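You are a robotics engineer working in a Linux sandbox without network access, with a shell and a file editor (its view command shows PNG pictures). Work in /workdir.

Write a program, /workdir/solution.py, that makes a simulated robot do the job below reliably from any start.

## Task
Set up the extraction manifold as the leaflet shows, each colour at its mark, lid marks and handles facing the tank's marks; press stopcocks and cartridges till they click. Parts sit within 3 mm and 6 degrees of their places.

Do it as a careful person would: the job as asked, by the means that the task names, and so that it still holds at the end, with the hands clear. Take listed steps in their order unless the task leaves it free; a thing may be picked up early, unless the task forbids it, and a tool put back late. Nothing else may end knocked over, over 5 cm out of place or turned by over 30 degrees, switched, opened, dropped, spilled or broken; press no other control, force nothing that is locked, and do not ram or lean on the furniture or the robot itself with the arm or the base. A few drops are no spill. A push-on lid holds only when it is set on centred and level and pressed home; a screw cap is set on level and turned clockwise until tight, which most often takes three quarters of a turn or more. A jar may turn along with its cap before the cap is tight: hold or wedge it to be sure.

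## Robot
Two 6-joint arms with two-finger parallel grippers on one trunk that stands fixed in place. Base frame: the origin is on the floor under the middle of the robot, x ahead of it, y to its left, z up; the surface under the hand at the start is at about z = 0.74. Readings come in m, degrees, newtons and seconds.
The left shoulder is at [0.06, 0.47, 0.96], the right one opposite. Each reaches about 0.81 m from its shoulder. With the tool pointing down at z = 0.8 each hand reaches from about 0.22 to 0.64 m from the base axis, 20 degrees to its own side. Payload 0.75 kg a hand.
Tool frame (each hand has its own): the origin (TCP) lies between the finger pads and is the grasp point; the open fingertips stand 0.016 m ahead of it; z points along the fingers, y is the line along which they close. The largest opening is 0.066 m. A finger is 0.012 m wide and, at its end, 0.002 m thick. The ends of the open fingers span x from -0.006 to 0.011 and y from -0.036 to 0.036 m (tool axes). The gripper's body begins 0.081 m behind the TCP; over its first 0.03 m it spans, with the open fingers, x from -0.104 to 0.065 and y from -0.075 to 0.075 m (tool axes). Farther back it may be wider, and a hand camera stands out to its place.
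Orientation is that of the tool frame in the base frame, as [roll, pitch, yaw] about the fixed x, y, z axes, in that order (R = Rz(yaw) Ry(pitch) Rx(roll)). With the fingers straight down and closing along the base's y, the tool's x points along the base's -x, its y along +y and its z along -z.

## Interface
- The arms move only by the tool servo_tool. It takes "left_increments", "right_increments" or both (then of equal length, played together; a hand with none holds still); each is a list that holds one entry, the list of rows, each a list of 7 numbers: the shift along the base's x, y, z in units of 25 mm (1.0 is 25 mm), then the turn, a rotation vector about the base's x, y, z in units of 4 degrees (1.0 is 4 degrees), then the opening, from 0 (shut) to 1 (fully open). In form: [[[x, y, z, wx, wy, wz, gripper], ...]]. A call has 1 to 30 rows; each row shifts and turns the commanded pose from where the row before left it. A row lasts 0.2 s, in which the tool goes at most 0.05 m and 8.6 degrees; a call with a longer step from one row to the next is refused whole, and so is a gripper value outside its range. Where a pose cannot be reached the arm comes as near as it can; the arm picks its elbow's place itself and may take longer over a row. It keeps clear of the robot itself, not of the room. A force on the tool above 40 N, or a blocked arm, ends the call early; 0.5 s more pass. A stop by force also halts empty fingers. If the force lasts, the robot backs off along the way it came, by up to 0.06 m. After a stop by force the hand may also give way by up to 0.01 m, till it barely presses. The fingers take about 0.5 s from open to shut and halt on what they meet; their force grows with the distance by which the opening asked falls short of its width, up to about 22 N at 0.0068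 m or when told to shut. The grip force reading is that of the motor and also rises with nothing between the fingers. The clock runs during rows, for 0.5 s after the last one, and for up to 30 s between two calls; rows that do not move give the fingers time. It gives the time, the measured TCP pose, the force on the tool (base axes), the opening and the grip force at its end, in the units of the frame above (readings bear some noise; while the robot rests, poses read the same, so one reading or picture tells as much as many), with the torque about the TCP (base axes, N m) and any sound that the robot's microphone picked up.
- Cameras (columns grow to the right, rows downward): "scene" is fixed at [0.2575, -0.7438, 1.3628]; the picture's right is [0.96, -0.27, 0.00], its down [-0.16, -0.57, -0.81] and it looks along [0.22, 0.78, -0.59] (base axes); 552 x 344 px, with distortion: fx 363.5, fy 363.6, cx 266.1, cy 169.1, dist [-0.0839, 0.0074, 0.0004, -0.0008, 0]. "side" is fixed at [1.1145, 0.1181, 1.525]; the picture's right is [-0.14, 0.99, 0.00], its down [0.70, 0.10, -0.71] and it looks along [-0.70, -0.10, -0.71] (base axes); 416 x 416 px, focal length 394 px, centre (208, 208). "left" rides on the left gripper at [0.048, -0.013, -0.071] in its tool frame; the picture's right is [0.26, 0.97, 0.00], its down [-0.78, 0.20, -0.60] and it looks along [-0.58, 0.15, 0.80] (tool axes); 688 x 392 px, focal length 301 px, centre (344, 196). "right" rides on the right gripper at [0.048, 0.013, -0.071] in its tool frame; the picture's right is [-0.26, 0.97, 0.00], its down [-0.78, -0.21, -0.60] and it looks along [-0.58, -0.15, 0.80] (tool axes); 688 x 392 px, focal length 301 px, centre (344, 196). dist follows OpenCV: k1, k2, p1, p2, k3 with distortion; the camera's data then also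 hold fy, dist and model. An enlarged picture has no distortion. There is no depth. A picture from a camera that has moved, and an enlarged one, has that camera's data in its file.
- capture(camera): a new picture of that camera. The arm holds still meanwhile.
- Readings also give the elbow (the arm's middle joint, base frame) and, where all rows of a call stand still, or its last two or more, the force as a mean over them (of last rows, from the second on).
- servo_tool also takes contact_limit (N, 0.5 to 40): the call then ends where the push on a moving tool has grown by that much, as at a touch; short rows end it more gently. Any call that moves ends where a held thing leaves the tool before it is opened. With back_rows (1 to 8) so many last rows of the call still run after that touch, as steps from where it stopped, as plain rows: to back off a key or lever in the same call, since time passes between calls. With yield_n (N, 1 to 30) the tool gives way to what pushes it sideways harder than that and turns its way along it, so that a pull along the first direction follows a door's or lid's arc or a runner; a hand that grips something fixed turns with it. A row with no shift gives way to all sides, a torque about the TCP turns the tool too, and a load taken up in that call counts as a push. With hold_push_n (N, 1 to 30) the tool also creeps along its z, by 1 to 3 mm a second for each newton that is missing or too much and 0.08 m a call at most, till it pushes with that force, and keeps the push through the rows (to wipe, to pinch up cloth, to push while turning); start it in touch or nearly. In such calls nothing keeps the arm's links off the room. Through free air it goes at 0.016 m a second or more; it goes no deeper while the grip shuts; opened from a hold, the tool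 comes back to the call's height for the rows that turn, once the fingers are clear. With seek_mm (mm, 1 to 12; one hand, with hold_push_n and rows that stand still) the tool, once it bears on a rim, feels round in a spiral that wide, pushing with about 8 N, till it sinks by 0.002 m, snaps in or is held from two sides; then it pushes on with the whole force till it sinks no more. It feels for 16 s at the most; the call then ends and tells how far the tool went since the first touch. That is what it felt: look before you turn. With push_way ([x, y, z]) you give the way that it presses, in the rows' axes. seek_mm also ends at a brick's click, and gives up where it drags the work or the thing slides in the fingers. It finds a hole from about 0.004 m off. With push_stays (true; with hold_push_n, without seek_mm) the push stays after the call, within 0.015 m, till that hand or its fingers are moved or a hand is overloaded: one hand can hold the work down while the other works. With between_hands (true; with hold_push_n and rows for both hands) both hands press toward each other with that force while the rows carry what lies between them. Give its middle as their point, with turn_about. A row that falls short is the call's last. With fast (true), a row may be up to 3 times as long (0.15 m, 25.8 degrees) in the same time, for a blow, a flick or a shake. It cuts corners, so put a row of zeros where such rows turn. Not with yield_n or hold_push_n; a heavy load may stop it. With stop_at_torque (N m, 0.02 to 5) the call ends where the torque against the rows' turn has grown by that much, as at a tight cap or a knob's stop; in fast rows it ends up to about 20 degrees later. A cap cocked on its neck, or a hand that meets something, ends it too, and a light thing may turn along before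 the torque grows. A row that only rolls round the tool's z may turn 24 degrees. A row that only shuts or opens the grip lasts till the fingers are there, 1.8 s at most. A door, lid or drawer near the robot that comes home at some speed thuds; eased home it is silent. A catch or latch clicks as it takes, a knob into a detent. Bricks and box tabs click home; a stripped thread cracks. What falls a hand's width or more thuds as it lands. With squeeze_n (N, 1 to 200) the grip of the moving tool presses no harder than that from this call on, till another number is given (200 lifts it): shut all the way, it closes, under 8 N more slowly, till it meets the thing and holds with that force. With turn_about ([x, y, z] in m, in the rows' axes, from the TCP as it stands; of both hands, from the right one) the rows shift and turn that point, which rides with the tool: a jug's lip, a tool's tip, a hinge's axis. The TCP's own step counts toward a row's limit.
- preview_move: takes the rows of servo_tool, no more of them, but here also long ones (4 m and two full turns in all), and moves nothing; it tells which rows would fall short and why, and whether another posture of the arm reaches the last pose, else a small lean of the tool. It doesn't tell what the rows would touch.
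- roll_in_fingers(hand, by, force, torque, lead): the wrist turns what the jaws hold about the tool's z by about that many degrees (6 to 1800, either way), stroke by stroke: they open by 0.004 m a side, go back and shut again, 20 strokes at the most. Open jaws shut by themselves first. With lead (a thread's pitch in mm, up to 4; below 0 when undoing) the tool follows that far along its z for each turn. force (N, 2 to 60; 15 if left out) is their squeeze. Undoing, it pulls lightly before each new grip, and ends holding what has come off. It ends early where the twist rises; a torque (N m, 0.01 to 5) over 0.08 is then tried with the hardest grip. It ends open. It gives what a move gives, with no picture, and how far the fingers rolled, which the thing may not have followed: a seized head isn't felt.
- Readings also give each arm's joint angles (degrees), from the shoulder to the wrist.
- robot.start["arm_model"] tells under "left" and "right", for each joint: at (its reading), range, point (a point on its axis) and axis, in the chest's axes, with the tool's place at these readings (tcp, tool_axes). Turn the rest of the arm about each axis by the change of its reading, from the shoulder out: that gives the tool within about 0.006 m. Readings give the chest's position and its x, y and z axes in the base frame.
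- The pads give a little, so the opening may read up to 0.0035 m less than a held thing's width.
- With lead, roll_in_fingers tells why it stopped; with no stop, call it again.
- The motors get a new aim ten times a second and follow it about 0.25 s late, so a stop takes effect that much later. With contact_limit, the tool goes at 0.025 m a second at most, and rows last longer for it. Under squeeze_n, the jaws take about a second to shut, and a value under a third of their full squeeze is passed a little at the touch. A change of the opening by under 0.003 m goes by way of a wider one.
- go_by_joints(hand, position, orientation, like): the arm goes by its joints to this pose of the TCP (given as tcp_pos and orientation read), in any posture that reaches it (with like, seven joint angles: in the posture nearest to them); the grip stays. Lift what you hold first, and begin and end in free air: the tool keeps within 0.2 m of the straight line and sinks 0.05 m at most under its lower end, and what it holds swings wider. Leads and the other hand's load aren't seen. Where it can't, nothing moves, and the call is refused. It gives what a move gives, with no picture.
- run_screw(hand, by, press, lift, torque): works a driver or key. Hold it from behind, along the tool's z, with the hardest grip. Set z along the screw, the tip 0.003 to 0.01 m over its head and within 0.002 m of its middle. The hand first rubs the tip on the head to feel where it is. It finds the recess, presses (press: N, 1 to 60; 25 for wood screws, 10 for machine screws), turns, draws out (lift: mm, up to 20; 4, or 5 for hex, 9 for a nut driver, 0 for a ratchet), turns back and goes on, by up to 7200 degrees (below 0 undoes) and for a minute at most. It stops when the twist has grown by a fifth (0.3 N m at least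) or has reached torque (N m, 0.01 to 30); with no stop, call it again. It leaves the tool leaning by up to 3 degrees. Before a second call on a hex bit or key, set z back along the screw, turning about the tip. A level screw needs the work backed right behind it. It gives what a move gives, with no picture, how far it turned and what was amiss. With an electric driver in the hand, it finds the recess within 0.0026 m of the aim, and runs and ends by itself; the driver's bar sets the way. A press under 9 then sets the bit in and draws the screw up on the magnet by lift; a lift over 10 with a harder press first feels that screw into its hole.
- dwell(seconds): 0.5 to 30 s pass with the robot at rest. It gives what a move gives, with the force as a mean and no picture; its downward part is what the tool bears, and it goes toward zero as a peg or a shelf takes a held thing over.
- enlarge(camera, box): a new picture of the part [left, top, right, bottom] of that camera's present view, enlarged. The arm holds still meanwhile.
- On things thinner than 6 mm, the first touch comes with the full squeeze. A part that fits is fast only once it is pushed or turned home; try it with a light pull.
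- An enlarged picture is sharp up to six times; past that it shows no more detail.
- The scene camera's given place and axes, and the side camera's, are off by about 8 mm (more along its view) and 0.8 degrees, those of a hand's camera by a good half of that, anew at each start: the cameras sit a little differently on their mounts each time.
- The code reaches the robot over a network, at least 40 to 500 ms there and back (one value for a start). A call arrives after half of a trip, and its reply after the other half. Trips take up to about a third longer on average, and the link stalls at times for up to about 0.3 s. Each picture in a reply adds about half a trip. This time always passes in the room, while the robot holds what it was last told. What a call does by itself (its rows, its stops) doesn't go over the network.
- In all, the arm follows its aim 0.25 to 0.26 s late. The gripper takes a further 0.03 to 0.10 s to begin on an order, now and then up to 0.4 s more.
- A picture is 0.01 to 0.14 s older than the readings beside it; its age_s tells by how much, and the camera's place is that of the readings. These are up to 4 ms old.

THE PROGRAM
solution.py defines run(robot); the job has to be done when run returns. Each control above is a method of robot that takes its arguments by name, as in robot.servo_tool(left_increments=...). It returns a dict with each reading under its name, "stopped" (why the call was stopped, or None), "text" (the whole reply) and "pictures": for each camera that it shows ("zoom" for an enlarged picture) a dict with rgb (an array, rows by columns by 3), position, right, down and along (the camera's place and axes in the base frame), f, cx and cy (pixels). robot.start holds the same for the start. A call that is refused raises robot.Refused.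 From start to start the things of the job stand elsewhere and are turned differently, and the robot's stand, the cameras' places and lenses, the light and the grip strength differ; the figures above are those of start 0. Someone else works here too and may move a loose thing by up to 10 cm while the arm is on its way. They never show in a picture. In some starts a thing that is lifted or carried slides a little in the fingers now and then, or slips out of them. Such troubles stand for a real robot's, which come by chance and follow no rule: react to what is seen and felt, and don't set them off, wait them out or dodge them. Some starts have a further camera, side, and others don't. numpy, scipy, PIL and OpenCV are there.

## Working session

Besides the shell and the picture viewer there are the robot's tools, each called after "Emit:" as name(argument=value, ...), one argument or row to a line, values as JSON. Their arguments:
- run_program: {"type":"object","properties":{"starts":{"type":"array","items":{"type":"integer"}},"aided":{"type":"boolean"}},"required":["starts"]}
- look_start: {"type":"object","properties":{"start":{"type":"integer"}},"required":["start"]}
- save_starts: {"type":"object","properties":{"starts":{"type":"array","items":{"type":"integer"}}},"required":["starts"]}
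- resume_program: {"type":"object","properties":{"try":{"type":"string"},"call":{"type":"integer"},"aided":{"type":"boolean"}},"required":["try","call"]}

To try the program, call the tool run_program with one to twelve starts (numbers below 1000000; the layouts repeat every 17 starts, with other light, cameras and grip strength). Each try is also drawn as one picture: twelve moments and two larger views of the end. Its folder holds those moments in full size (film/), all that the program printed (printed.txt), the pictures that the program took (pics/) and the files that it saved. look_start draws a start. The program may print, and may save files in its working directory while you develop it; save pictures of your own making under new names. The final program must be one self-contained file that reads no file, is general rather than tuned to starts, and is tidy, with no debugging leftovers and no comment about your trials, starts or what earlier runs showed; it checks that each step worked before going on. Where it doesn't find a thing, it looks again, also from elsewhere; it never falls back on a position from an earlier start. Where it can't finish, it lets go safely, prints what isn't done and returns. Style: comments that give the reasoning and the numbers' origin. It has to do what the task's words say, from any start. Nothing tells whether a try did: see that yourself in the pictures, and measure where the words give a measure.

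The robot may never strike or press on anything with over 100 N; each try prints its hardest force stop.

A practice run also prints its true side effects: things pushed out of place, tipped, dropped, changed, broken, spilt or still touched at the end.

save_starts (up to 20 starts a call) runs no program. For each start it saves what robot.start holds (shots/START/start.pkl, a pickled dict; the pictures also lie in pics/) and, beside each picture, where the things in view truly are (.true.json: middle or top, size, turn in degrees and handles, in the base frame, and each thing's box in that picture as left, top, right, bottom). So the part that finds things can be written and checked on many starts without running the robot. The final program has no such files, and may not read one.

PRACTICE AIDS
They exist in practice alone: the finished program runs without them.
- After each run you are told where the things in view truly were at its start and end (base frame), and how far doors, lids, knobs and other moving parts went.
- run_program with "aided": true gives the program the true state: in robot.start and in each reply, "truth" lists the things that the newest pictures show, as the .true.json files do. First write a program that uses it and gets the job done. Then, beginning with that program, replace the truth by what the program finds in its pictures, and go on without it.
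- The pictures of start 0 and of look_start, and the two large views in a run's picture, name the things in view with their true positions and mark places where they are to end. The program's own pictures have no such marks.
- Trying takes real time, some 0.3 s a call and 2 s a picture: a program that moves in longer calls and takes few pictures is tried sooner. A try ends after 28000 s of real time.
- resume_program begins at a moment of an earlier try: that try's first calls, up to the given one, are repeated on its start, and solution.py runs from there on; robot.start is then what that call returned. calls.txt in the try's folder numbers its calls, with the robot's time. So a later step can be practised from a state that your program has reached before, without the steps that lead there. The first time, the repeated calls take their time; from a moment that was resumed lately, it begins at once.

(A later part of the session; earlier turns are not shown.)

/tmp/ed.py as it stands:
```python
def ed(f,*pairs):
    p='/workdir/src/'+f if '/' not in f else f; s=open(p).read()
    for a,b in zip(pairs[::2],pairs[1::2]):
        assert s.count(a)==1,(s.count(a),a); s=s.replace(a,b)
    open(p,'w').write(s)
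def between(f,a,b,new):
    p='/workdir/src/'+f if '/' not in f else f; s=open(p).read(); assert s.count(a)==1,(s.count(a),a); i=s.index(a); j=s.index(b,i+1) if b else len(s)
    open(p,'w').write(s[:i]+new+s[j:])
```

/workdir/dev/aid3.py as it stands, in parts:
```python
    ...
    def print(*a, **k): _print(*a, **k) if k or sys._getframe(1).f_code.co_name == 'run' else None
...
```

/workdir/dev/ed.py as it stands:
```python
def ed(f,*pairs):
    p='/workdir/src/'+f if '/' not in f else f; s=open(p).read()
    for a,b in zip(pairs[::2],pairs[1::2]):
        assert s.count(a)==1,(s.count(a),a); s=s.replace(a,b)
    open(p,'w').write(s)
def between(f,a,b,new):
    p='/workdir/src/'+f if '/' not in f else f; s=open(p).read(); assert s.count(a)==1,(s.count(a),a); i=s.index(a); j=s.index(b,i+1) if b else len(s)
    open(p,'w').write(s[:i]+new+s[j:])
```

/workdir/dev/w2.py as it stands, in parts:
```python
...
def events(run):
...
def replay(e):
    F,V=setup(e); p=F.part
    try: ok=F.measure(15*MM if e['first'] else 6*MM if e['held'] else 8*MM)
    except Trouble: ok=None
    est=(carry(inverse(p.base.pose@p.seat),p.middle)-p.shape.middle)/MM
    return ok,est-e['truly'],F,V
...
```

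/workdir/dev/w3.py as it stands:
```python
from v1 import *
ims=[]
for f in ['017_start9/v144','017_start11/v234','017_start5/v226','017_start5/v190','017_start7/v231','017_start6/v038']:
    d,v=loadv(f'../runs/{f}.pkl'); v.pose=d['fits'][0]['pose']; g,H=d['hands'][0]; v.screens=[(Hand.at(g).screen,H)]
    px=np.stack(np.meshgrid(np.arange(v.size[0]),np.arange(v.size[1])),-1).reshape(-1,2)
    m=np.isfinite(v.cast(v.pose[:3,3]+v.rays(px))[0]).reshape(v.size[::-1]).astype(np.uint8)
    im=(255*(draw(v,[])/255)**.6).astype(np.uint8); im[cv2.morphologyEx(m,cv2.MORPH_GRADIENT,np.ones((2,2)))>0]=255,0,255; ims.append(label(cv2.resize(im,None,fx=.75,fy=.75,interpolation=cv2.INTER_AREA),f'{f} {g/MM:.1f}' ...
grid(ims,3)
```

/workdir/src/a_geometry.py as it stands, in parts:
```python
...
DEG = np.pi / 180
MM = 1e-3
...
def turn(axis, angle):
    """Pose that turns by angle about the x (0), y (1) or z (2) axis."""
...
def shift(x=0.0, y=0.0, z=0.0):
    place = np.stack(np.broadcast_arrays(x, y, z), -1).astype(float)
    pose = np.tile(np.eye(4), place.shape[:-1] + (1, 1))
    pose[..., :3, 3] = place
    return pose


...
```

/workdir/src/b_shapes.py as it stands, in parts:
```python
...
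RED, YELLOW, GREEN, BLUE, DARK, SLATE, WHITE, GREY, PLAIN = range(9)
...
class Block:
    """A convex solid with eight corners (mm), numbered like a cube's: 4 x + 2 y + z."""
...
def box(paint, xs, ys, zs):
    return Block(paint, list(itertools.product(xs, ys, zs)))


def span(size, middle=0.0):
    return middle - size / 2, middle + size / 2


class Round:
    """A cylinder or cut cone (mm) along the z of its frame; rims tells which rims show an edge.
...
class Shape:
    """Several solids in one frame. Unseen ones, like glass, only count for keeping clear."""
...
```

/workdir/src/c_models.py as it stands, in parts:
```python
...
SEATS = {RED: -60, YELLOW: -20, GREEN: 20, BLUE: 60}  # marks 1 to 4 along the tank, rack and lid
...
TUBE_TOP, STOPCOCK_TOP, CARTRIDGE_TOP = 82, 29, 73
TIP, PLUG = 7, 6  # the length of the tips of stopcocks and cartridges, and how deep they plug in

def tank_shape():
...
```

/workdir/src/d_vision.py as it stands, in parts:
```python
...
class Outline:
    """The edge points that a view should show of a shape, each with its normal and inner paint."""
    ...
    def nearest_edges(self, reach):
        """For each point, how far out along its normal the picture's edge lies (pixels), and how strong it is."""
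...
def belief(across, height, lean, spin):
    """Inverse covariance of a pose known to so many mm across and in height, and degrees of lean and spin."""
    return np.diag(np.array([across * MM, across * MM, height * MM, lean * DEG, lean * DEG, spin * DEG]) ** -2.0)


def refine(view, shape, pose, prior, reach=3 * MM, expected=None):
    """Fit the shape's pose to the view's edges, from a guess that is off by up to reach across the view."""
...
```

View /tmp/a.png

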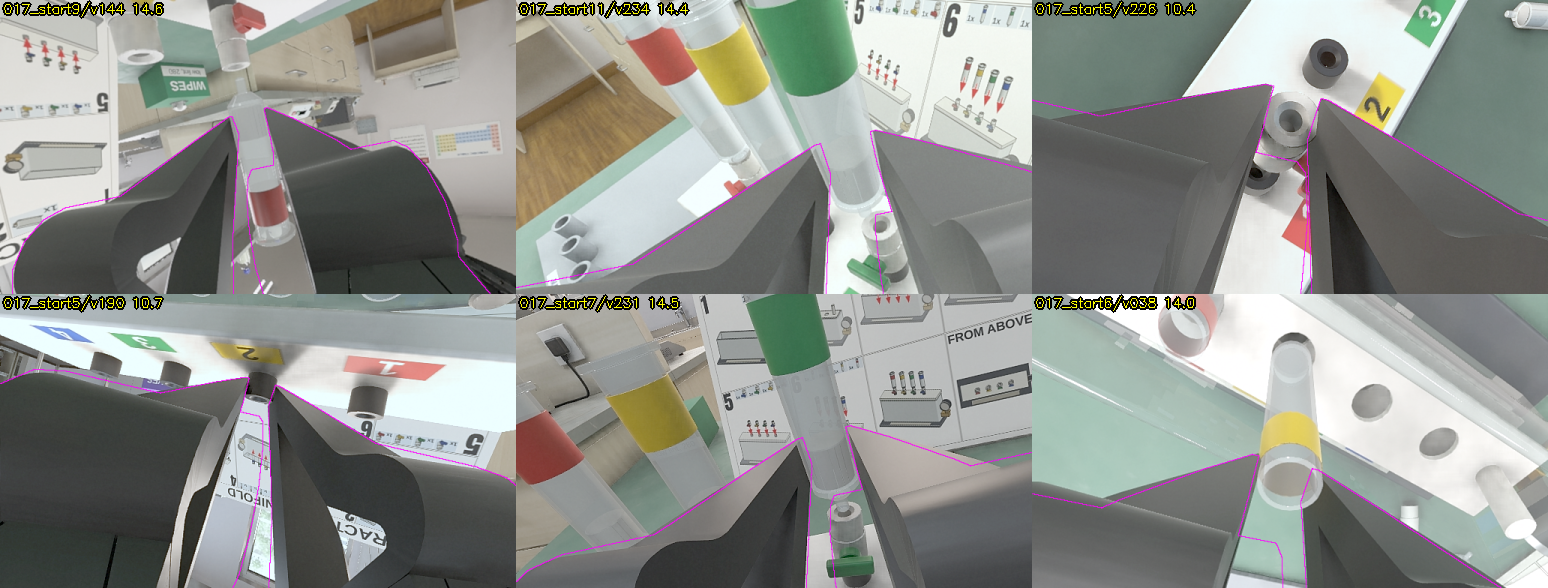

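```bash
cd /workdir/dev; python3 -c "
from ed import *
ed('c_models.py','span(25, side * (gap / MM / 2 + 13.2))','span(21.4, side * (gap / MM / 2 + 15))')
"; rm -f /tmp/a.png; python3 w3.py; cat > w4.py <<'E'
# calibrate model sizes on stored views
from w2 import *
def slab(paint,l,w,zs,b0,b1): return Block(paint,[(i*(l/2-b),j*(w/2-b),z) for i in(-1,1) for j in(-1,1) for z,b in zip(zs,(b0,b1))])
def lid(l=236,w=60,z0=22.8,z1=32.8,mw=21,mh=10,my=-21,r0=5.75,r1=5.75,pt=40.8,lr=3.75,lx=217,ly=40):
    return Shape([box(WHITE,span(l),span(w),(z0,min(z1,32.8)))]+[box(c,span(mw,x),span(mh,my),(32.8,32.9)) for c,x in SEATS.items()]+[Round(DARK,(32.8,pt),r0,r1,at=(x,0)) for x in SEATS.values()]+[Round(DARK,(4,z0),lr,at=a,rims=()) for a in itertools.product(span(lx),span(ly))])
def tank(l=256,w=110,z0=0,z1=8,mw=22,mh=12.7,my=-42.7,ll=170,lh=17,ly=-42.7):
    return Shape([box(DARK,span(l),span(w),(z0,min(z1,8))),box(WHITE,span(ll),span(lh,ly),(8,8.1))]+[box(c,span(mw,x),span(mh,my),(8.1,8.2)) for c,x in SEATS.items()]+tank_shape().solids[-2:])
def rack(l=222,w=46,z0=47,px=94,pr=6,pt=90,hr=8.5):
    return Shape([box(WHITE,span(l),span(w),zs) for zs in ((0,4),(15,18),(z0,50))]+[Round(WHITE,(50,pt),pr,at=(s*px,0)) for s in(-1,1)]+[Round(PLAIN,(50,50.1),hr,at=(x,0),rims=(1,)) for x in SEATS.values()])
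def stopcock(col,t0=0,tr=2.1,b0=7,br=6.5,b1=21,ur=6,top=29,sz=27.5,sr=2.6,hr=4,hl=15.6,h0=10,h1=13.8,hh=5.2,hz=14):
    return Shape([Round(WHITE,(t0,t0+.6),tr-.6,tr,rims=(0,)),Round(WHITE,(t0+.6,b0),tr,rims=()),Round(WHITE,(b0,b1),br),Round(WHITE,(b1,top),ur),Round(SLATE,(sz-.05,sz),sr,rims=(1,),sunk=3),Round(col,(4.5,h0),hr,frame=shift(z=hz*MM)@turn(0,90*DEG),rims=()),box(col,span(hl),(-h1,-h0),span(hh,hz))])
def cartridge(col,t0=0,tr=2.1,c0=7,cr=4,c1=11,r=8,b0=49,b1=65,br=8.1,f0=71,top=73,fr=10):
    return Shape([Round(WHITE,(t0,t0+.6),tr-.6,tr,rims=(0,)),Round(WHITE,(t0+.6,c0),tr,rims=()),Round(WHITE,(c0,c1),cr,r,rims=(0,)),Round(WHITE,(c1,b0),r,rims=(0,)),Round(col,(b0,b1),br),Round(WHITE,(b1,f0),r,rims=()),Round(WHITE,(f0,top),fr)])
import inspect,copy
for kind in sys.argv[1:]:
    f=globals()[kind]; par={k:p.default for k,p in inspect.signature(f).parameters.items() if k!='col'}; items=[]
    for e in events('017'):
        if e['n']>4 or e['part'].split()[-1] not in dict(lid='stopcock lid',tank='rack lid',rack='rack tube',stopcock='stopcock cartridge',cartridge='cartridge')[kind]: continue
        if kind=='rack' and e['n']!=2: continue
        ok,err,F,V=replay(e); c=F.cell; t=getattr(c,kind,None) or getattr(c,kind+'s')[F.part.colour]
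        for v in V:
            fit=c.fit(v,t,2*MM,belief(4,4,3,3))
            if fit.merit>.45 and fit.count>40: v._blurred.pop(1.5,None); items.append((v,fit.pose,getattr(t,'colour',None)))
    items=items[::max(1,len(items)//50)]
    def score(p):
        S={col:f(**p) if col is None else f(col,**p) for col in {i[2] for i in items}}; s=0
        for v,P,col in items:
            Q=refine(v,S[col],P,belief(3,3,2,2),1*MM).pose; o=Outline(v,S[col],Q)
            if len(o.points)>5: off,st=o.nearest_edges(3); s+=np.mean(st/(1+(off/.7)**2))
        return s/len(items)
    best=s0=score(par)
    for h in (.6,.3):
        for k in par:
            hk=h*(.5 if k[-1]=='r' or k[0]=='r' else 2 if k in 'lw' else 1)
            for sg in (1,-1):
                n=0
                while n<5 and (s:=score({**par,k:par[k]+sg*hk}))>best+3e-4: best=s; par[k]+=sg*hk; n+=1
                if n: break
    print(kind,len(items),round(s0,3),round(best,3),{k:round(v,2) for k,v in par.items()},flush=True)
E
export OPENBLAS_NUM_THREADS=1; python3 w4.py lid tank rack & python3 w4.py stopcock cartridge; wait
```

```text
lid 51 0.639 0.811 {'l': 234.8, 'w': 58.8, 'z0': 22.5, 'z1': 32.8, 'mw': 21.6, 'mh': 10.3, 'my': -21, 'r0': 5.9, 'r1': 5.9, 'pt': 41.4, 'lr': 3.9, 'lx': 215.8, 'ly': 40}
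stopcock 56 0.649 0.698 {'t0': -0.3, 'tr': 2.1, 'b0': 7, 'br': 6.5, 'b1': 20.4, 'ur': 6, 'top': 29, 'sz': 26.3, 'sr': 2.45, 'hr': 3.85, 'hl': 15.6, 'h0': 10.3, 'h1': 13.8, 'hh': 5.2, 'hz': 14}
tank 68 0.616 0.654 {'l': 253.6, 'w': 109.4, 'z0': 1.2, 'z1': 8, 'mw': 22, 'mh': 12.7, 'my': -42.7, 'll': 170, 'lh': 16.4, 'ly': -42.7}
cartridge 78 0.708 0.713 {'t0': 0, 'tr': 2.1, 'c0': 7, 'cr': 4.15, 'c1': 11, 'r': 8, 'b0': 49, 'b1': 65, 'br': 8.1, 'f0': 71, 'top': 73, 'fr': 9.85}
rack 86 0.689 0.74 {'l': 222.6, 'w': 46, 'z0': 46.4, 'px': 94, 'pr': 6, 'pt': 90, 'hr': 8.65}
```

View /tmp/a.png

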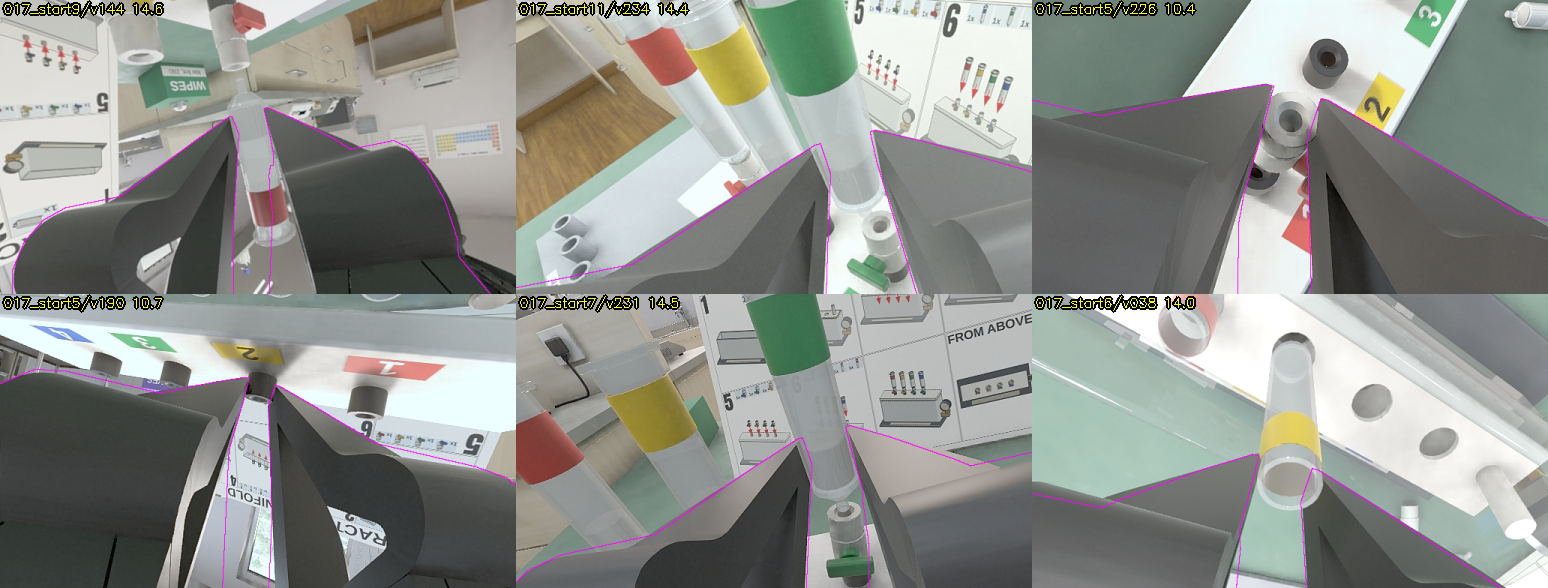

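```bash
cd /workdir; ls; wc -l src/*; ls dev runs; cat mk.sh
```

```text
__pycache__
dev
lg.sh
mk.sh
mont.py
pics
pr.py
runs
shots
solution.py
src
start0
tab.py
tr.py
   105 src/a_geometry.py
   150 src/b_shapes.py
   132 src/c_models.py
   257 src/d_vision.py
   130 src/e_kinematics.py
   184 src/f_arm.py
   192 src/g_cell.py
   273 src/h_find.py
   288 src/i_plan.py
   111 src/j_parts.py
   357 src/k_steps.py
  2179 total
dev:
a1.py
aid1.py
aid2.py
aid3.py
base0.py
cal10.pkl
cal11.pkl
cal12.pkl
cal13.pkl
cal15.pkl
cal16.pkl
cal2.pkl
cal3.pkl
cal4.pkl
cal5.pkl
cal7.pkl
cal8.pkl
dbg.py
e1.py
e2.py
e3.py
e4.py
ed.py
f1.py
f2.py
f3.py
g1.py
g2.py
g3.py
g4.py
g5.py
g6.py
g7.py
g8.py
h1.py
h2.py
m1.py
m2.py
m3.py
m4.py
models0.py
p1.py
p2.py
p3.py
p4.py
parts.py
t.py
truth.pkl
util0.py
v0.py
v1.py
w1.py
w2.py
w3.py
w4.py
x1.py
x2.py
x3.py
x4.py

runs:
002_start0
003_start0
004_start0
005_start1
005_start14
005_start6
005_start9
006_start0
006_start14
007_start10
007_start11
007_start12
007_start13
007_start15
007_start16
007_start2
007_start3
007_start4
007_start5
007_start7
007_start8
008_start10
008_start13
008_start16
008_start8
009_start10
009_start13
009_start16
009_start8
010_start16
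011_start16
012_start16
013_start1
014_start0
014_start14
014_start15
014_start2
014_start3
014_start9
015_start1
015_start10
016_start1
017_start0
017_start11
017_start13
017_start16
017_start4
017_start5
017_start6
017_start7
017_start8
017_start9
018_start0
018_start1
018_start3
018_start5
018_start6
018_start7
019_start0
019_start1
019_start2
019_start3
020_start0
020_start1
021_start0
021_start1
#!/bin/bash
# usage: mk.sh [extra files]
cd /workdir; cat src/*.py "$@" > solution.py; python3 -m py_compile solution.py
```

```bash
cd /workdir; cat src/k_steps.py
```

```text
# ------------------------------------------------------------------------------------------
# Taking, passing on and letting go.
# ------------------------------------------------------------------------------------------

EMPTY = 4 * MM  # shut fingers that read less than this hold none of the parts


def held_prior(arm):
    """How well a held part's pose is known: the pads centre it, but it may slide and swing between them."""
    frame = np.kron(np.eye(2), arm.hand[:3, :3])
    return frame @ np.diag(np.r_[np.array([3, 1, 3]) * MM, np.array([4, 10, 4]) * DEG] ** -2.0) @ frame.T


class Handler:
    def __init__(self, cell, finder):
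        self.cell, self.finder = cell, finder

    def sight(self, arm, part):
        """A close look at the part; tells whether it lay about as thought."""
        cell, before = self.cell, part.pose
        view = cell.view(arm, part.corners, 15 * MM)
        fit = cell.fit(view, part, 15 * MM, belief(6, 6, 6, 6) if cell.holder(part) else None)
        if part.light and not cell.holder(part) and fit.merit < 0.72:
            tint = carry(part.pose, part.tint)
            other = self.finder.try_rests(view, part, view.project(tint)[0], part.corners[:, 2].min())
            fit = other if other.merit > max(SPOTTED, fit.merit + 0.08) else fit
        if fit.support < 0.55 or fit.merit < 0.4:
            if not cell.holder(part):
                cell.lose(part)
            raise Trouble(f"the {part.name} is not where it was thought to be")
        cell.place(part, fit.pose)
        distance, angle = apart(before @ shift(*part.shape.middle), part.pose @ shift(*part.shape.middle))
        return distance < 9 * MM and angle < 10 * DEG

    def sight_load(self, arm):
        """See how the part sits in the fingers; tells whether the picture bears that out."""
        cell, part = self.cell, arm.load
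        if arm.gap < EMPTY:
            raise Trouble(f"the {part.name} has slipped out")
        view = cell.view(arm, part.corners, 12 * MM)
        fit = cell.fit(view, part, 7 * MM, held_prior(arm))
        if fit.support < 0.7:
            held = arm.in_hand
            for swing in (15, -15, 30, -30, 50, -50):
                cell.place(part, arm.hand @ turn(1, swing * DEG) @ held)
                other = cell.fit(view, part, 10 * MM, held_prior(arm))
                fit = other if other.merit > FOUND and other.evidence > fit.evidence + 3 else fit
            cell.place(part, arm.hand @ held)
        if fit.merit > 0.4:
            cell.place(part, fit.pose)
        return fit.merit > 0.4 or fit.count < 25

    def close_on(self, arm, part, grasp):
        """Grip the part; does not, and says so, if a close look shows that the grasp needs planning anew."""
        pose, width = grasp.poses[0], grasp.widths[0]
        arm.opening = part.opening(width)
        self.cell.go(arm, arm.joints_for(part.pose @ pose @ shift(z=-APPROACH)))
        if not self.sight(arm, part):
            return False
        target = part.pose @ pose
        arm.settle(target @ shift(z=-16 * MM), 1.5 * MM, loose=target[:3, 2])
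        arm.glide(target, 8 * MM)
        arm.settle(target, 1.2 * MM, tries=3)
        arm.grip(0)
        if arm.gap < max(EMPTY, width / 2):
            raise Trouble(f"the fingers missed the {part.name}")
        off_centre = (inverse(arm.hand) @ target)[1, 3]
        arm.load, arm.in_hand = part, shift(y=-off_centre) @ inverse(arm.hand) @ part.pose
        return True

    def pick(self, arm, part, grasp):
        other = self.cell.other(arm)
        self.cell.park(other)
        self.finder.scan(other)
        if part.lost or not self.close_on(arm, part, grasp):
            return False
        arm.glide(shift(z=part.lift) @ arm.hand)
        return True

    def hand_over(self, part, plan):
        cell, giver, taker = self.cell, plan.arm, self.cell.other(plan.arm)
        offer = giver.joints_for(plan.site @ plan.grasp.poses[0])
        if cell.room_along(giver, offer[None])[0] < 0.9 * ROOMY:
            cell.park(taker)
        cell.go(giver, offer)
        if not self.close_on(taker, part, plan.next_grasp):
            return False
        self.let_go(giver)
        self.withdraw(giver)
        cell.park(giver)
        return True

    def lay_down(self, arm, site):
        part, hand = arm.load, site @ inverse(arm.in_hand)
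        self.cell.park(self.cell.other(arm))
        self.cell.go(arm, arm.joints_for(shift(z=part.lift) @ hand))
        arm.settle(shift(z=12 * MM) @ hand, 2 * MM)
        arm.glide(hand, 6 * MM, free=False)
        self.let_go(arm)
        self.withdraw(arm)
        self.sight(arm, part)

    @staticmethod
    def let_go(arm):
        part, arm.load = arm.load, None
        arm.grip(part.opening(arm.gap + 1 * MM))

    def withdraw(self, arm):
        """Back out by the roomiest of the straight ways between backward and upward."""
        ways = []
        for share, length in itertools.product(np.linspace(0, 1, 5), (APPROACH, APPROACH / 2)):
            way = unit(share * UP - (1 - share) * arm.hand[:3, 2] + 1e-3)
            with contextlib.suppress(Trouble):
                path = arm.straight_path(shift(*way * length) @ arm.hand, 9 * MM)
                room = self.cell.room_along(arm, path)
                ways.append((3 * room.min() + room.mean() + 0.1 * length, path))
        if ways:
            arm.follow(max(ways, key=lambda way: way[0])[1])

    def get_clear(self):
        """After trouble: note what has been lost from the fingers, and back both hands into the open."""
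        cell = self.cell
        for arm in sorted(cell.arms, key=lambda arm: bool(arm.load)):
            arm.grip(0 if arm.load else min(arm.gap + 10 * MM * (arm.opening == 0), WIDE_OPEN))
            if arm.load and arm.gap < EMPTY:
                cell.lose(arm.load)
                arm.load.pose, arm.load = None, None
                arm.grip(10 * MM)
            for _ in range(3):
                if cell.room_along(arm, arm.joints[None])[0] < ROOMY / 2:
                    self.withdraw(arm)


# ------------------------------------------------------------------------------------------
# Setting a part into its seat. The holes leave about a millimetre, and the arm lands no better
# than that. So both cameras watch, and a part that lands on a rim is lifted and set down again:
# rubbing it in would drag the tank along.
# ------------------------------------------------------------------------------------------

class Fitter:
    def __init__(self, handler, planner, arm):
        self.cell, self.handler, self.planner = handler.cell, handler, planner
        self.arm, self.watcher, self.part = arm, handler.cell.other(arm), arm.load
        seat = planner.seat_for(arm, self.part)[0]
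        self.drop = seat[2, 3] - self.part.seat[2, 3]
        self.seat = shift(z=-self.drop) @ seat

    def at(self, height):
        return self.part.base.pose @ shift(z=height) @ self.seat

    def hand_at(self, height):
        return self.at(height) @ inverse(self.arm.in_hand)

    def offsets(self):
        """How far each point of the part's foot is from its place when seated."""
        return carry(self.part.pose, self.part.foot) - carry(self.at(0), self.part.foot)

    def take_places(self):
        """The watcher goes first and makes sure of the base; then the part is brought over it."""
        cell, arm, part = self.cell, self.arm, self.part
        hover, rim, bottom = [arm.joints_for(self.hand_at(h)) for h in (part.hover, part.catches[0], self.drop)]
        self.watcher.opening = WIDE_OPEN
        cell.park(self.watcher)
        self.handler.finder.scan(self.watcher)
        if part.base.lost:
            raise Trouble("the tank is not where it was")
        cell.go(arm, arm.joints_for(self.hand_at(part.hover)))
        with arm.supposing(rim):
            vantages = self.planner.vantage(self.watcher, part)
        for joints in vantages[:12]:
            with self.watcher.supposing(joints):
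                room = cell.room(carry(arm.linkage.hand(np.array([hover, bottom])), Hand.at(arm.gap).points), 7 * MM,
                                 cell.obstacles(cell.known(), self.watcher), bench=False)
            with contextlib.suppress(Trouble):
                if room.min() > ROOMY / 2:
                    return cell.go(self.watcher, joints)

    def measure(self, reach=6 * MM):
        """Find the part and what it goes into in both cameras, and from that where the one is from the other."""
        cell, arm, part = self.cell, self.arm, self.part
        guides = [part.base] + [t for t in cell.stopcocks if t.seated and part.plugs and t.colour == part.colour]
        zone = np.r_[part.corners, carry(self.at(0), part.shape.corners)]
        zone = zone if part.light else np.r_[zone, carry(part.base.pose, part.base.plate.corners)]
        views = [cell.view(looker, zone, reach + 14 * MM) for looker in (arm, self.watcher)]
        origin, thought = shift(*part.pose[:3, 3]), [part.pose, cell.tank.resting()[0], views[1].pose]
        priors = [held_prior(arm) if arm.load else belief(4, 6, 4, 4), belief(10, 2, 0.3, 3), belief(4, 2, 0.3, 0.6)]

        def moved(step):
            return nudged(origin, step) @ inverse(origin)

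        # Unknown are the steps, about the part's foot, of the part, of the manifold and of the watcher's camera.
        for slack, loose in ((reach, belief(6, 4, 4, 5)), (2 * MM, belief(2, 2, 2, 3)), (0, belief(0.5, 0.5, 1, 1))):
            information, seen = block_diag(*priors), []
            pull = information @ np.concatenate([step_between(origin, first @ inverse(now.pose) @ origin)
                                                 for first, now in zip(thought, (part, cell.tank, views[1]))])
            for view, thing in itertools.product(views, [part] + guides):
                watched = view.arm is not arm
                prior = loose + (belief(99, 99, 0.6, 3) if thing is not part else priors[0] * (not watched))
                fit = cell.fit(view, thing, slack * (1 + 0.5 * watched), prior)
                if fit.support > 0.52 and fit.merit > 0.38:
                    rates = np.kron([thing is part, thing is not part, -watched], step_rates(origin[:3, 3], fit.pose[:3, 3]))
                    step, trust = fit.verdict(0.15 * MM)
                    information += rates.T @ trust @ rates
                    pull += rates.T @ trust @ (step_between(thing.pose, fit.pose) + step)
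                    seen.append(thing)
            steps = np.linalg.solve(information, pull).reshape(3, 6)
            cell.place(part, moved(steps[0]) @ part.pose)
            cell.place(part.base, moved(steps[1]) @ part.base.pose)
            views[1].pose = moved(steps[2]) @ views[1].pose
        if not any(guide in seen for guide in guides):
            cell.lose(part.base)
            raise Trouble(f"the {part.base.name} is not where it was")
        return part in seen

    def poise(self, height, tolerance):
        self.arm.settle(self.hand_at(height), tolerance, carry(self.arm.in_hand, self.part.foot), UP, tries=6)

    def enter(self, catch, first):
        """Bring the part's edge past the rim that it meets at this height."""
        arm, part = self.arm, self.part
        depth = max(catch - 7 * MM, self.drop - 1 * MM)
        aside = np.zeros(2)
        for peck in range(12):
            if peck or first:
                if peck % 3 == 0:
                    self.poise(catch + 4 * MM, 1.5 * MM)
                    self.measure()
                    aside *= 0.5
                self.poise(catch + 3 * MM, 0.8 * MM)
            arm.glide(shift(*aside) @ self.hand_at(depth), 5 * MM, free=False)
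            if not part.light:  # a long part swings in the fingers, so the hand does not feel its end catch
                self.measure()
            if self.offsets()[:, 2].max() < (catch + depth) / 2 + 0.5 * MM or self.clicked():
                return
            aside = np.clip(aside - 0.5 * self.offsets()[:, :2].mean(0), -2 * MM, 2 * MM)
        raise Trouble(f"the {part.name} does not go in")

    def clicked(self):
        """Whether as many clicks stand as there are plugs in, with this one."""
        return self.part.plugs and self.cell.clicks > sum(part.plugs for part in self.cell.manifold())

    def press(self):
        """Press harder and harder till it clicks, and open while still bearing down: the least pull undoes it."""
        arm, part = self.arm, self.part
        for _ in range(3):
            for force in (2, 4, 7, 11, 16):
                arm.bear_down(force, part.pose[:3, 3])
                if self.clicked():
                    break
            else:
                raise Trouble(f"the {part.name} does not click")
            arm.bear_down(2.5, part.pose[:3, 3])
            self.handler.let_go(arm)
            if self.clicked():
                return
            arm.glide(self.hand_at(0), free=False)
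            arm.grip(0)
            arm.load = part
        raise Trouble(f"the {part.name} does not stay clicked")

    def fit_in(self):
        cell, arm, part = self.cell, self.arm, self.part
        self.take_places()
        if not self.measure(15 * MM):
            raise Trouble(f"the {part.name} has shifted in the fingers")
        for catch in part.catches[part.catches > self.drop + 3 * MM]:
            self.enter(catch, catch == part.catches[0])
        if part.plugs:
            self.press()
        else:
            arm.glide(self.hand_at(self.drop - 1 * MM), 5 * MM, free=False)
            self.handler.let_go(arm)
        cell.place(part, self.at(0))
        self.handler.withdraw(arm)
        if not self.measure(8 * MM):
            cell.lose(part)
            raise Trouble(f"the {part.name} is not in its place")
        offsets = np.abs(self.offsets())
        if offsets[:, 2].max() > 3 * MM or offsets[:, :2].max() > 4.5 * MM:
            raise Trouble(f"the {part.name} does not sit right")
        # The rack's holes are counted from the tank's first mark, whichever way round it went in.
        part.pose = (self.at(0) if part.light else part.pose) @ inverse(self.seat) @ part.seat
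        part.seated = True


# ------------------------------------------------------------------------------------------
# The job.
# ------------------------------------------------------------------------------------------

class Job:
    def __init__(self, robot):
        self.cell = Cell(robot)
        self.finder, self.planner = Finder(self.cell), Planner(self.cell)
        self.handler = Handler(self.cell, self.finder)

    def advance(self, part):
        """Take the part one move nearer to its seat."""
        cell, handler = self.cell, self.handler
        self.finder.search([part, part.base])
        if part.lost or part.base.lost:
            raise Trouble(f"the {(part if part.lost else part.base).name} is nowhere to be seen")
        plan = self.planner.plan(part)
        if not plan < Plan():
            raise Trouble(f"there is no way to take the {part.name} to its place")
        if plan.arm.load is not part:
            gripped = handler.pick(plan.arm, part, plan.grasp)
        elif plan.next_grasp:
            gripped = handler.hand_over(part, plan)
        elif plan.site is not None:
            gripped = handler.lay_down(plan.arm, plan.site)
        else:
            gripped = Fitter(handler, self.planner, plan.arm).fit_in()
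        if gripped and not handler.sight_load(cell.holder(part)):
            self.put_aside(part)

    def put_aside(self, part):
        plan = self.planner.stopover(part)
        if not plan < Plan():
            raise Trouble(f"there is no room to lay the {part.name} down")
        self.handler.lay_down(plan.arm, plan.site)

    def install(self, part):
        troubles = 0
        for _ in range(16):
            try:
                self.advance(part)
            except Trouble as trouble:
                print(f"{part.name}: {trouble}")
                troubles += 1
                self.recover(part, give_up=troubles % 3 == 0)
            if part.seated or troubles == 6:
                break
        if not part.seated:
            self.recover(part, give_up=True)

    def recover(self, part, give_up):
        for _ in range(3):
            with contextlib.suppress(Trouble):
                self.handler.get_clear()
                arm = self.cell.holder(part)
                if arm and (not self.handler.sight_load(arm) or give_up):
                    self.put_aside(part)
                return

    def run(self):
        cell = self.cell
        self.finder.survey()
        for step in ([cell.rack], cell.tubes, [cell.lid], cell.stopcocks, cell.cartridges):
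            for part in step * 2:
                if not part.seated:
                    self.install(part)
            if not all(part.seated for part in step):
                break
        for arm in cell.arms:
            cell.park(arm)
```

```bash
cd /workdir; cat src/f_arm.py src/j_parts.py
```

```text
# ------------------------------------------------------------------------------------------
# Driving an arm.
# ------------------------------------------------------------------------------------------

class Trouble(Exception):
    """A step did not go as meant; the caller looks again and tries anew."""


WIDE_OPEN = 66 * MM
# How far each joint comes to rest short of its aim, from friction: half the lost motion on reversing.
FRICTION_LAG = np.array([0.3, 0.72, 0.45, 0.18, 0.18, 0.25]) * DEG
# Joint steps below these move the fingertips by under 0.4 mm and are not worth breaking the friction.
LEAST_STEP = np.array([0.04, 0.04, 0.06, 0.12, 0.1, 0.15]) * DEG
STIFFNESS = np.array([100, 190, 520, 24, 96, 17])  # N m per radian, measured by pressing on the bench
FASTEST_JOINT = 9 * DEG  # per row, so that the soft joints keep near the planned path


def camera_in(picture):
    pose = shift(*picture["position"])
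    pose[:3, :3] = Rotation.from_matrix(np.c_[picture["right"], picture["down"], picture["along"]]).as_matrix()
    return pose


class Arm:
    """One arm with its gripper and camera. Poses given to it and by it are true ones, of the hand's frame."""

    def __init__(self, robot, side):
        self.robot, self.side = robot, side
        self.mirror = 1 if side == "right" else -1
        self.wide = robot.start["pictures"].get(side) or robot.capture(camera=side)["pictures"][side]
        self.mount = inverse(self.tcp_in(robot.start)) @ camera_in(self.wide)
        self.linkage = Linkage(shift(0.06, -0.47 * self.mirror, 0.96), inverse(FINGERTIPS) @ self.mount)
        self.gains = np.ones(3)  # that take the colour cast out of its pictures
        self.load = self.in_hand = None
        self.clicks = 0  # heard during its calls: parts that snapped in, less those that popped out
        self.read(robot.start)
        self.opening = self.gap
        # servo_tool only takes steps. This is where they are thought to have left the motors' aim;
        # every move corrects it.
        self.aim = self.aim_for(self.joints)

    def tcp_in(self, reply):
        pose = shift(*reply[self.side + "_tcp_pos"])
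        pose[:3, :3] = Rotation.from_euler("xyz", reply[self.side + "_orientation"], degrees=True).as_matrix()
        return pose

    def tcp(self, joints):
        return self.linkage.shoulder @ links(joints)[3]

    def aim_for(self, joints):
        return self.tcp(joints - sag(joints))

    def tcp_rates(self, joints):
        return twists(*joint_axes(joints), links(joints)[3][:3, 3])

    def joints_near(self, joints, tcp):
        """The joints that give a TCP pose close to theirs; damped, as a straight wrist leaves two rolls open."""
        weights = np.repeat([1, 0.1], 3)
        for _ in range(2):
            rates = self.tcp_rates(joints) * weights[:, None]
            miss = step_between(self.tcp(joints), tcp) * weights
            joints = joints + np.linalg.solve(rates.T @ rates + 2e-4 * np.eye(6), rates.T @ miss)
        return joints

    def read(self, reply):
        joints = np.array(reply[self.side + "_joint angles"])[[0, 1, 3, 4, 5, 6]] * DEG
        joints[[0, 3, 5]] *= self.mirror
        self.take_joints(self.joints_near(joints, self.tcp_in(reply)))  # the pose is read more finely
        self.gap = reply[self.side + "_gripper_width"]

    def listen(self, reply):
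        for line in reply["text"].splitlines():
            if line.startswith("heard"):
                self.clicks += line.count("snap") - line.count("pop")
        return reply

    def take_joints(self, joints):
        self.joints = joints
        if self.load:
            self.load.pose = self.hand @ self.in_hand

    @property
    def hand(self):
        return self.linkage.hand(self.joints)

    @contextlib.contextmanager
    def supposing(self, joints):
        """Think for a while of the arm, with its load, as standing at these joint angles."""
        real = self.joints
        self.take_joints(joints)
        try:
            yield
        finally:
            self.take_joints(real)

    def joints_for(self, hand):
        joints = self.linkage.posture(hand)
        if not ((joints > JOINT_RANGE[0]) & (joints < JOINT_RANGE[1])).all():
            raise Trouble(f"the {self.side} arm does not reach")
        return joints

    def send(self, aims, **options):
        """Take the motors' aim through these TCP poses, a row each where the rows' limits allow."""
        rows = []
        for aim in aims:
            step = step_between(self.aim, aim) / np.repeat([25 * MM, 4 * DEG], 3)
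            count = int(max(np.linalg.norm(step[:3]), np.linalg.norm(step[3:])) / 1.95) + 1
            rows += [(step / count).tolist() + [float(np.clip(self.opening / WIDE_OPEN, 0, 1))]] * count
            self.aim = aim
        for batch in np.array_split(rows, (len(rows) + 29) // 30):
            reply = self.robot.servo_tool(**{self.side + "_increments": [batch.tolist()]}, **options)
            self.read(self.listen(reply))
            if reply["stopped"]:
                self.aim = self.aim_for(self.joints)
                raise Trouble(f"the {self.side} arm was stopped: {reply['stopped']}")

    def follow(self, path, free=True):
        """Go through the joint angles, a row each. Moving joints are aimed ahead by their friction lag.

        A last row takes that lead off again, or the joints would creep on. In free air, what they
        then miss tells how far off the aim was thought to be.
        """
        path = np.vstack([self.joints, path])
        moving = np.ptp(path, axis=0) > LEAST_STEP
        leads = FRICTION_LAG * np.sign(np.diff(path, axis=0)) * moving
        self.send(self.aim_for(np.vstack([path[1:] + leads, [path[-1] + leads[-1]] * 2, path[-1]])))
        if free:
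            miss = self.joints_near(path[-1], self.tcp(self.joints)) - path[-1]
            stirred = moving | (np.abs(self.joints - path[0]) > 2 * LEAST_STEP)
            # Each landing also scatters by about 0.8 mm, so a short move is only half believed.
            share = 0.85 if max(np.ptp(path, axis=0).max() / 20, np.abs(miss[:3]).max()) > 0.4 * DEG else 0.45
            self.aim = nudged(self.aim, share * self.tcp_rates(path[-1]) @ (miss * stirred))

    def joint_line(self, start, end, pace=1.0):
        """Rows straight through joint space: at full pace 30 mm or 6 degrees of the tool each, eased at the ends."""
        poses = self.tcp(np.linspace(start, end, 7))
        distance, angle = np.sum([apart(a, b) for a, b in zip(poses, poses[1:])], 0)
        count = int(max(distance / 0.03, angle / (6 * DEG), np.abs(end - start).max() / FASTEST_JOINT) / pace) + 2
        speeds = np.r_[0.5, np.ones(count - 2), 0.5]
        return start + (end - start) * (np.cumsum(speeds) / speeds.sum())[:, None]

    def straight_path(self, hand, stride):
        start = self.hand
        step = step_between(start, hand)
        count = int(max(np.linalg.norm(step[:3]) / stride, np.linalg.norm(step[3:]) / (3 * DEG))) + 1
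        path = [self.joints]
        for k in range(1, count + 1):
            joints = self.joints_for(nudged(start, step * k / count))
            path += list(np.linspace(path[-1], joints, int(np.abs(joints - path[-1]).max() / FASTEST_JOINT) + 2)[1:])
        return np.array(path[1:])

    def glide(self, hand, stride=12 * MM, free=True):
        self.follow(self.straight_path(hand, stride), free)

    def settle(self, hand, tolerance=1 * MM, points=np.zeros((1, 3)), loose=None, tries=5):
        """Land again and again till the points (in the hand's frame) are in place; along loose they matter less."""
        for _ in range(tries):
            miss = carry(self.hand, points) - carry(hand, points)
            if loose is not None:
                miss -= 0.6 * np.outer(miss @ loose, loose)
            if np.linalg.norm(miss, axis=1).max() < tolerance:
                return
            self.glide(hand)

    def bear_down(self, force, point):
        """Press down at a point and stay so. Each joint is aimed ahead by as much as it gives under that force."""
        ahead = self.linkage.rates(self.joints, point)[2, :6] * -force / STIFFNESS
        self.follow([self.joints + ahead], free=False)

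    def grip(self, opening):
        self.opening = opening
        self.send([self.aim] * 3)

    def picture(self, box=None):
        """A picture from the hand's camera, whole or of a box in it; it also tells where the arm has crept."""
        if box is None:
            reply = self.robot.capture(camera=self.side)
        else:
            reply = self.robot.enlarge(camera=self.side, box=[float(v) for v in box])
        picture = self.listen(reply)["pictures"][self.side if box is None else "zoom"]
        self.take_joints(self.joints_near(self.joints, camera_in(picture) @ inverse(self.mount)))
        return picture


# ------------------------------------------------------------------------------------------
# The parts: where each belongs, how it may lie about, and how it may be held.
# ------------------------------------------------------------------------------------------

class Part(Thing):
    """A thing to be set into its base. Heights are counted up from its seat there, in mm as given."""
    light = False   # may go from hand to hand
    round = False   # any turn about its axis will do
    plugs = False   # is pressed till it clicks
    spare = 5 * MM  # how far the open fingers stand off it
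    lift = 40 * MM  # raises it clear of where it was
    spins = (0,)    # the turns (degrees) in which it sits right
    drops = (0,)    # heights from which it may be let slide down, where the fingers cannot follow

    def __init__(self, name, shape, grasps, base=None, seat=(0, 0), catches=(0,), hover=45, **more):
        """catches: the heights at which some edge of it must pass a rim; hover: where it is clear of all."""
        super().__init__(name, shape, **more)
        self.base, self.catches, self.hover = base, np.array(catches) * MM, hover * MM
        spins = np.arange(AROUND) * 360 / AROUND if self.round else self.spins
        drop, spin = [v.ravel() for v in np.meshgrid(self.drops, spins, indexing="ij")]
        self.seat = shift(seat[0] * MM, 0, seat[1] * MM)
        self.seats = shift(z=drop * MM) @ self.seat @ turn(2, spin * DEG)
        self.seat_costs = (drop / 14) ** 2
        self.foot = shape.corners[shape.corners[:, 2] < 1 * MM]
        room = np.zeros(len(grasps.costs))
        for width in np.unique(grasps.widths):
            some = grasps.widths == width
            points = carry(grasps.poses[some], Hand.at(width + 3 * MM).points[::2])
            room[some] = Cell.room(points, 0, [(shape, np.eye(4))], bench=False, most=1 * MM)
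        self.grasps = grasps.plus(np.where(room < 0.5 * MM, np.inf, 0))  # only the pads may touch it

    def opening(self, width):
        return min(width + 2 * self.spare, WIDE_OPEN)

    def seating(self, grasps):
        """What it costs to seat it with these grasps, apart from reach and room."""
        return strain(angle_between(grasps[..., :3, 2], -UP) / DEG, 0, 110)


class Tank(Part):
    lift = 0.0

    def __init__(self):
        shape, grasps = tank_shape(), round_grasps(0, TANK_RIM - 12, 60, range(0, 70, 10), around=(0, 180))
        super().__init__("tank", shape, grasps, plate=shape.solids[0], flat=True)


class Rack(Part):
    spare, lift, spins, drops = 2.5 * MM, 100 * MM, (0, 180), (0, 6, 12, 18, 25)

    def __init__(self, tank):
        # By one post, closing along the rack: held across, it would swing down between the pads.
        grasps = [round_grasps(x, POST_TOP - 8, 12, range(0, 70, 10), abs(skew) / 60, around=(90 + skew, 270 + skew))
                  for x in span(2 * POST_X) for skew in range(-20, 30, 10)]
        shape, rim = rack_shape(), TANK_RIM - TANK_FLOOR
        super().__init__("rack", shape, sum(grasps[1:], grasps[0]), tank, (0, TANK_FLOOR), (rim, rim - 15, rim - 47),
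                         rim + 25, plate=shape.solids[2])


class Lid(Part):
    lift = 70 * MM

    def __init__(self, tank):
        shape, grasps = lid_shape(), round_grasps(0, LID_TOP - 3, 60, range(0, 70, 10), around=(0, 180))
        for x in (-20, 20):
            grasps += round_grasps(x, PORT_TOP - 3, 11.5, range(0, 70, 10), 1.0, deep=1)
        super().__init__("lid", shape, grasps, tank, (0, TANK_RIM - LID_UNDERSIDE), (19,), plate=shape.solids[0])


class SmallPart(Part):
    light = True
    lying = ()  # the tilts and rolls (degrees) in which it comes to rest, and in how many headings to try each

    def __init__(self, kind, colour, shape, grasps, base, height, catches, hover=45):
        super().__init__(f"{COLOURS[colour]} {kind}", shape, grasps, base, (SEATS[colour], height), catches, hover)
        self.colour = colour
        self.tint = [solid for solid in shape.solids if solid.paint == colour][-1].corners.mean(0)
        rests = [turn(2, 2 * np.pi * k / count) @ turn(0, tilt * DEG) @ turn(2, roll * DEG)
                 for tilt, roll, count in self.lying for k in range(count)]
        self.rests = [shift(z=-carry(rest, shape.corners)[:, 2].min()) @ rest for rest in rests]


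class Tube(SmallPart):
    round, spare, lift, drops = True, 3.5 * MM, 90 * MM, (0, 6, 12, 18, 25, 32)
    lying = (0, 0, 1), (90, 0, 18)

    def __init__(self, colour, rack):
        grasps = round_grasps(0, 75, 16, range(0, 100, 10)) + round_grasps(0, 50, 16, range(45, 130, 15))
        super().__init__("tube", colour, tube_shape(colour), grasps, rack, RACK_FLOOR,
                         (RACK_DECK - RACK_FLOOR, 18 - RACK_FLOOR), hover=115)


class Stopcock(SmallPart):
    plugs = True
    lying = (124, 0, 18), (41, 0, 18), (90, 90, 18), (90, -90, 18), (90, 180, 12), (180, 0, 12), (0, 0, 12)

    def __init__(self, colour, lid):
        grasps = round_grasps(0, 26, 12, range(0, 130, 15)) + round_grasps(0, 11, 13, range(60, 190, 15))
        super().__init__("stopcock", colour, stopcock_shape(colour), grasps, lid, PORT_TOP - PLUG, (PLUG,))


class Cartridge(SmallPart):
    round = plugs = True
    lying = (88, 0, 48), (0, 0, 1), (180, 0, 1)

    def __init__(self, colour, lid):
        grasps = round_grasps(0, 22, 16, range(45, 140, 15)) + round_grasps(0, 52, 16, range(45, 140, 15), 0.5)
        super().__init__("cartridge", colour, cartridge_shape(colour), grasps, lid,
                         PORT_TOP + STOPCOCK_TOP - 2 * PLUG, (PLUG,))
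```

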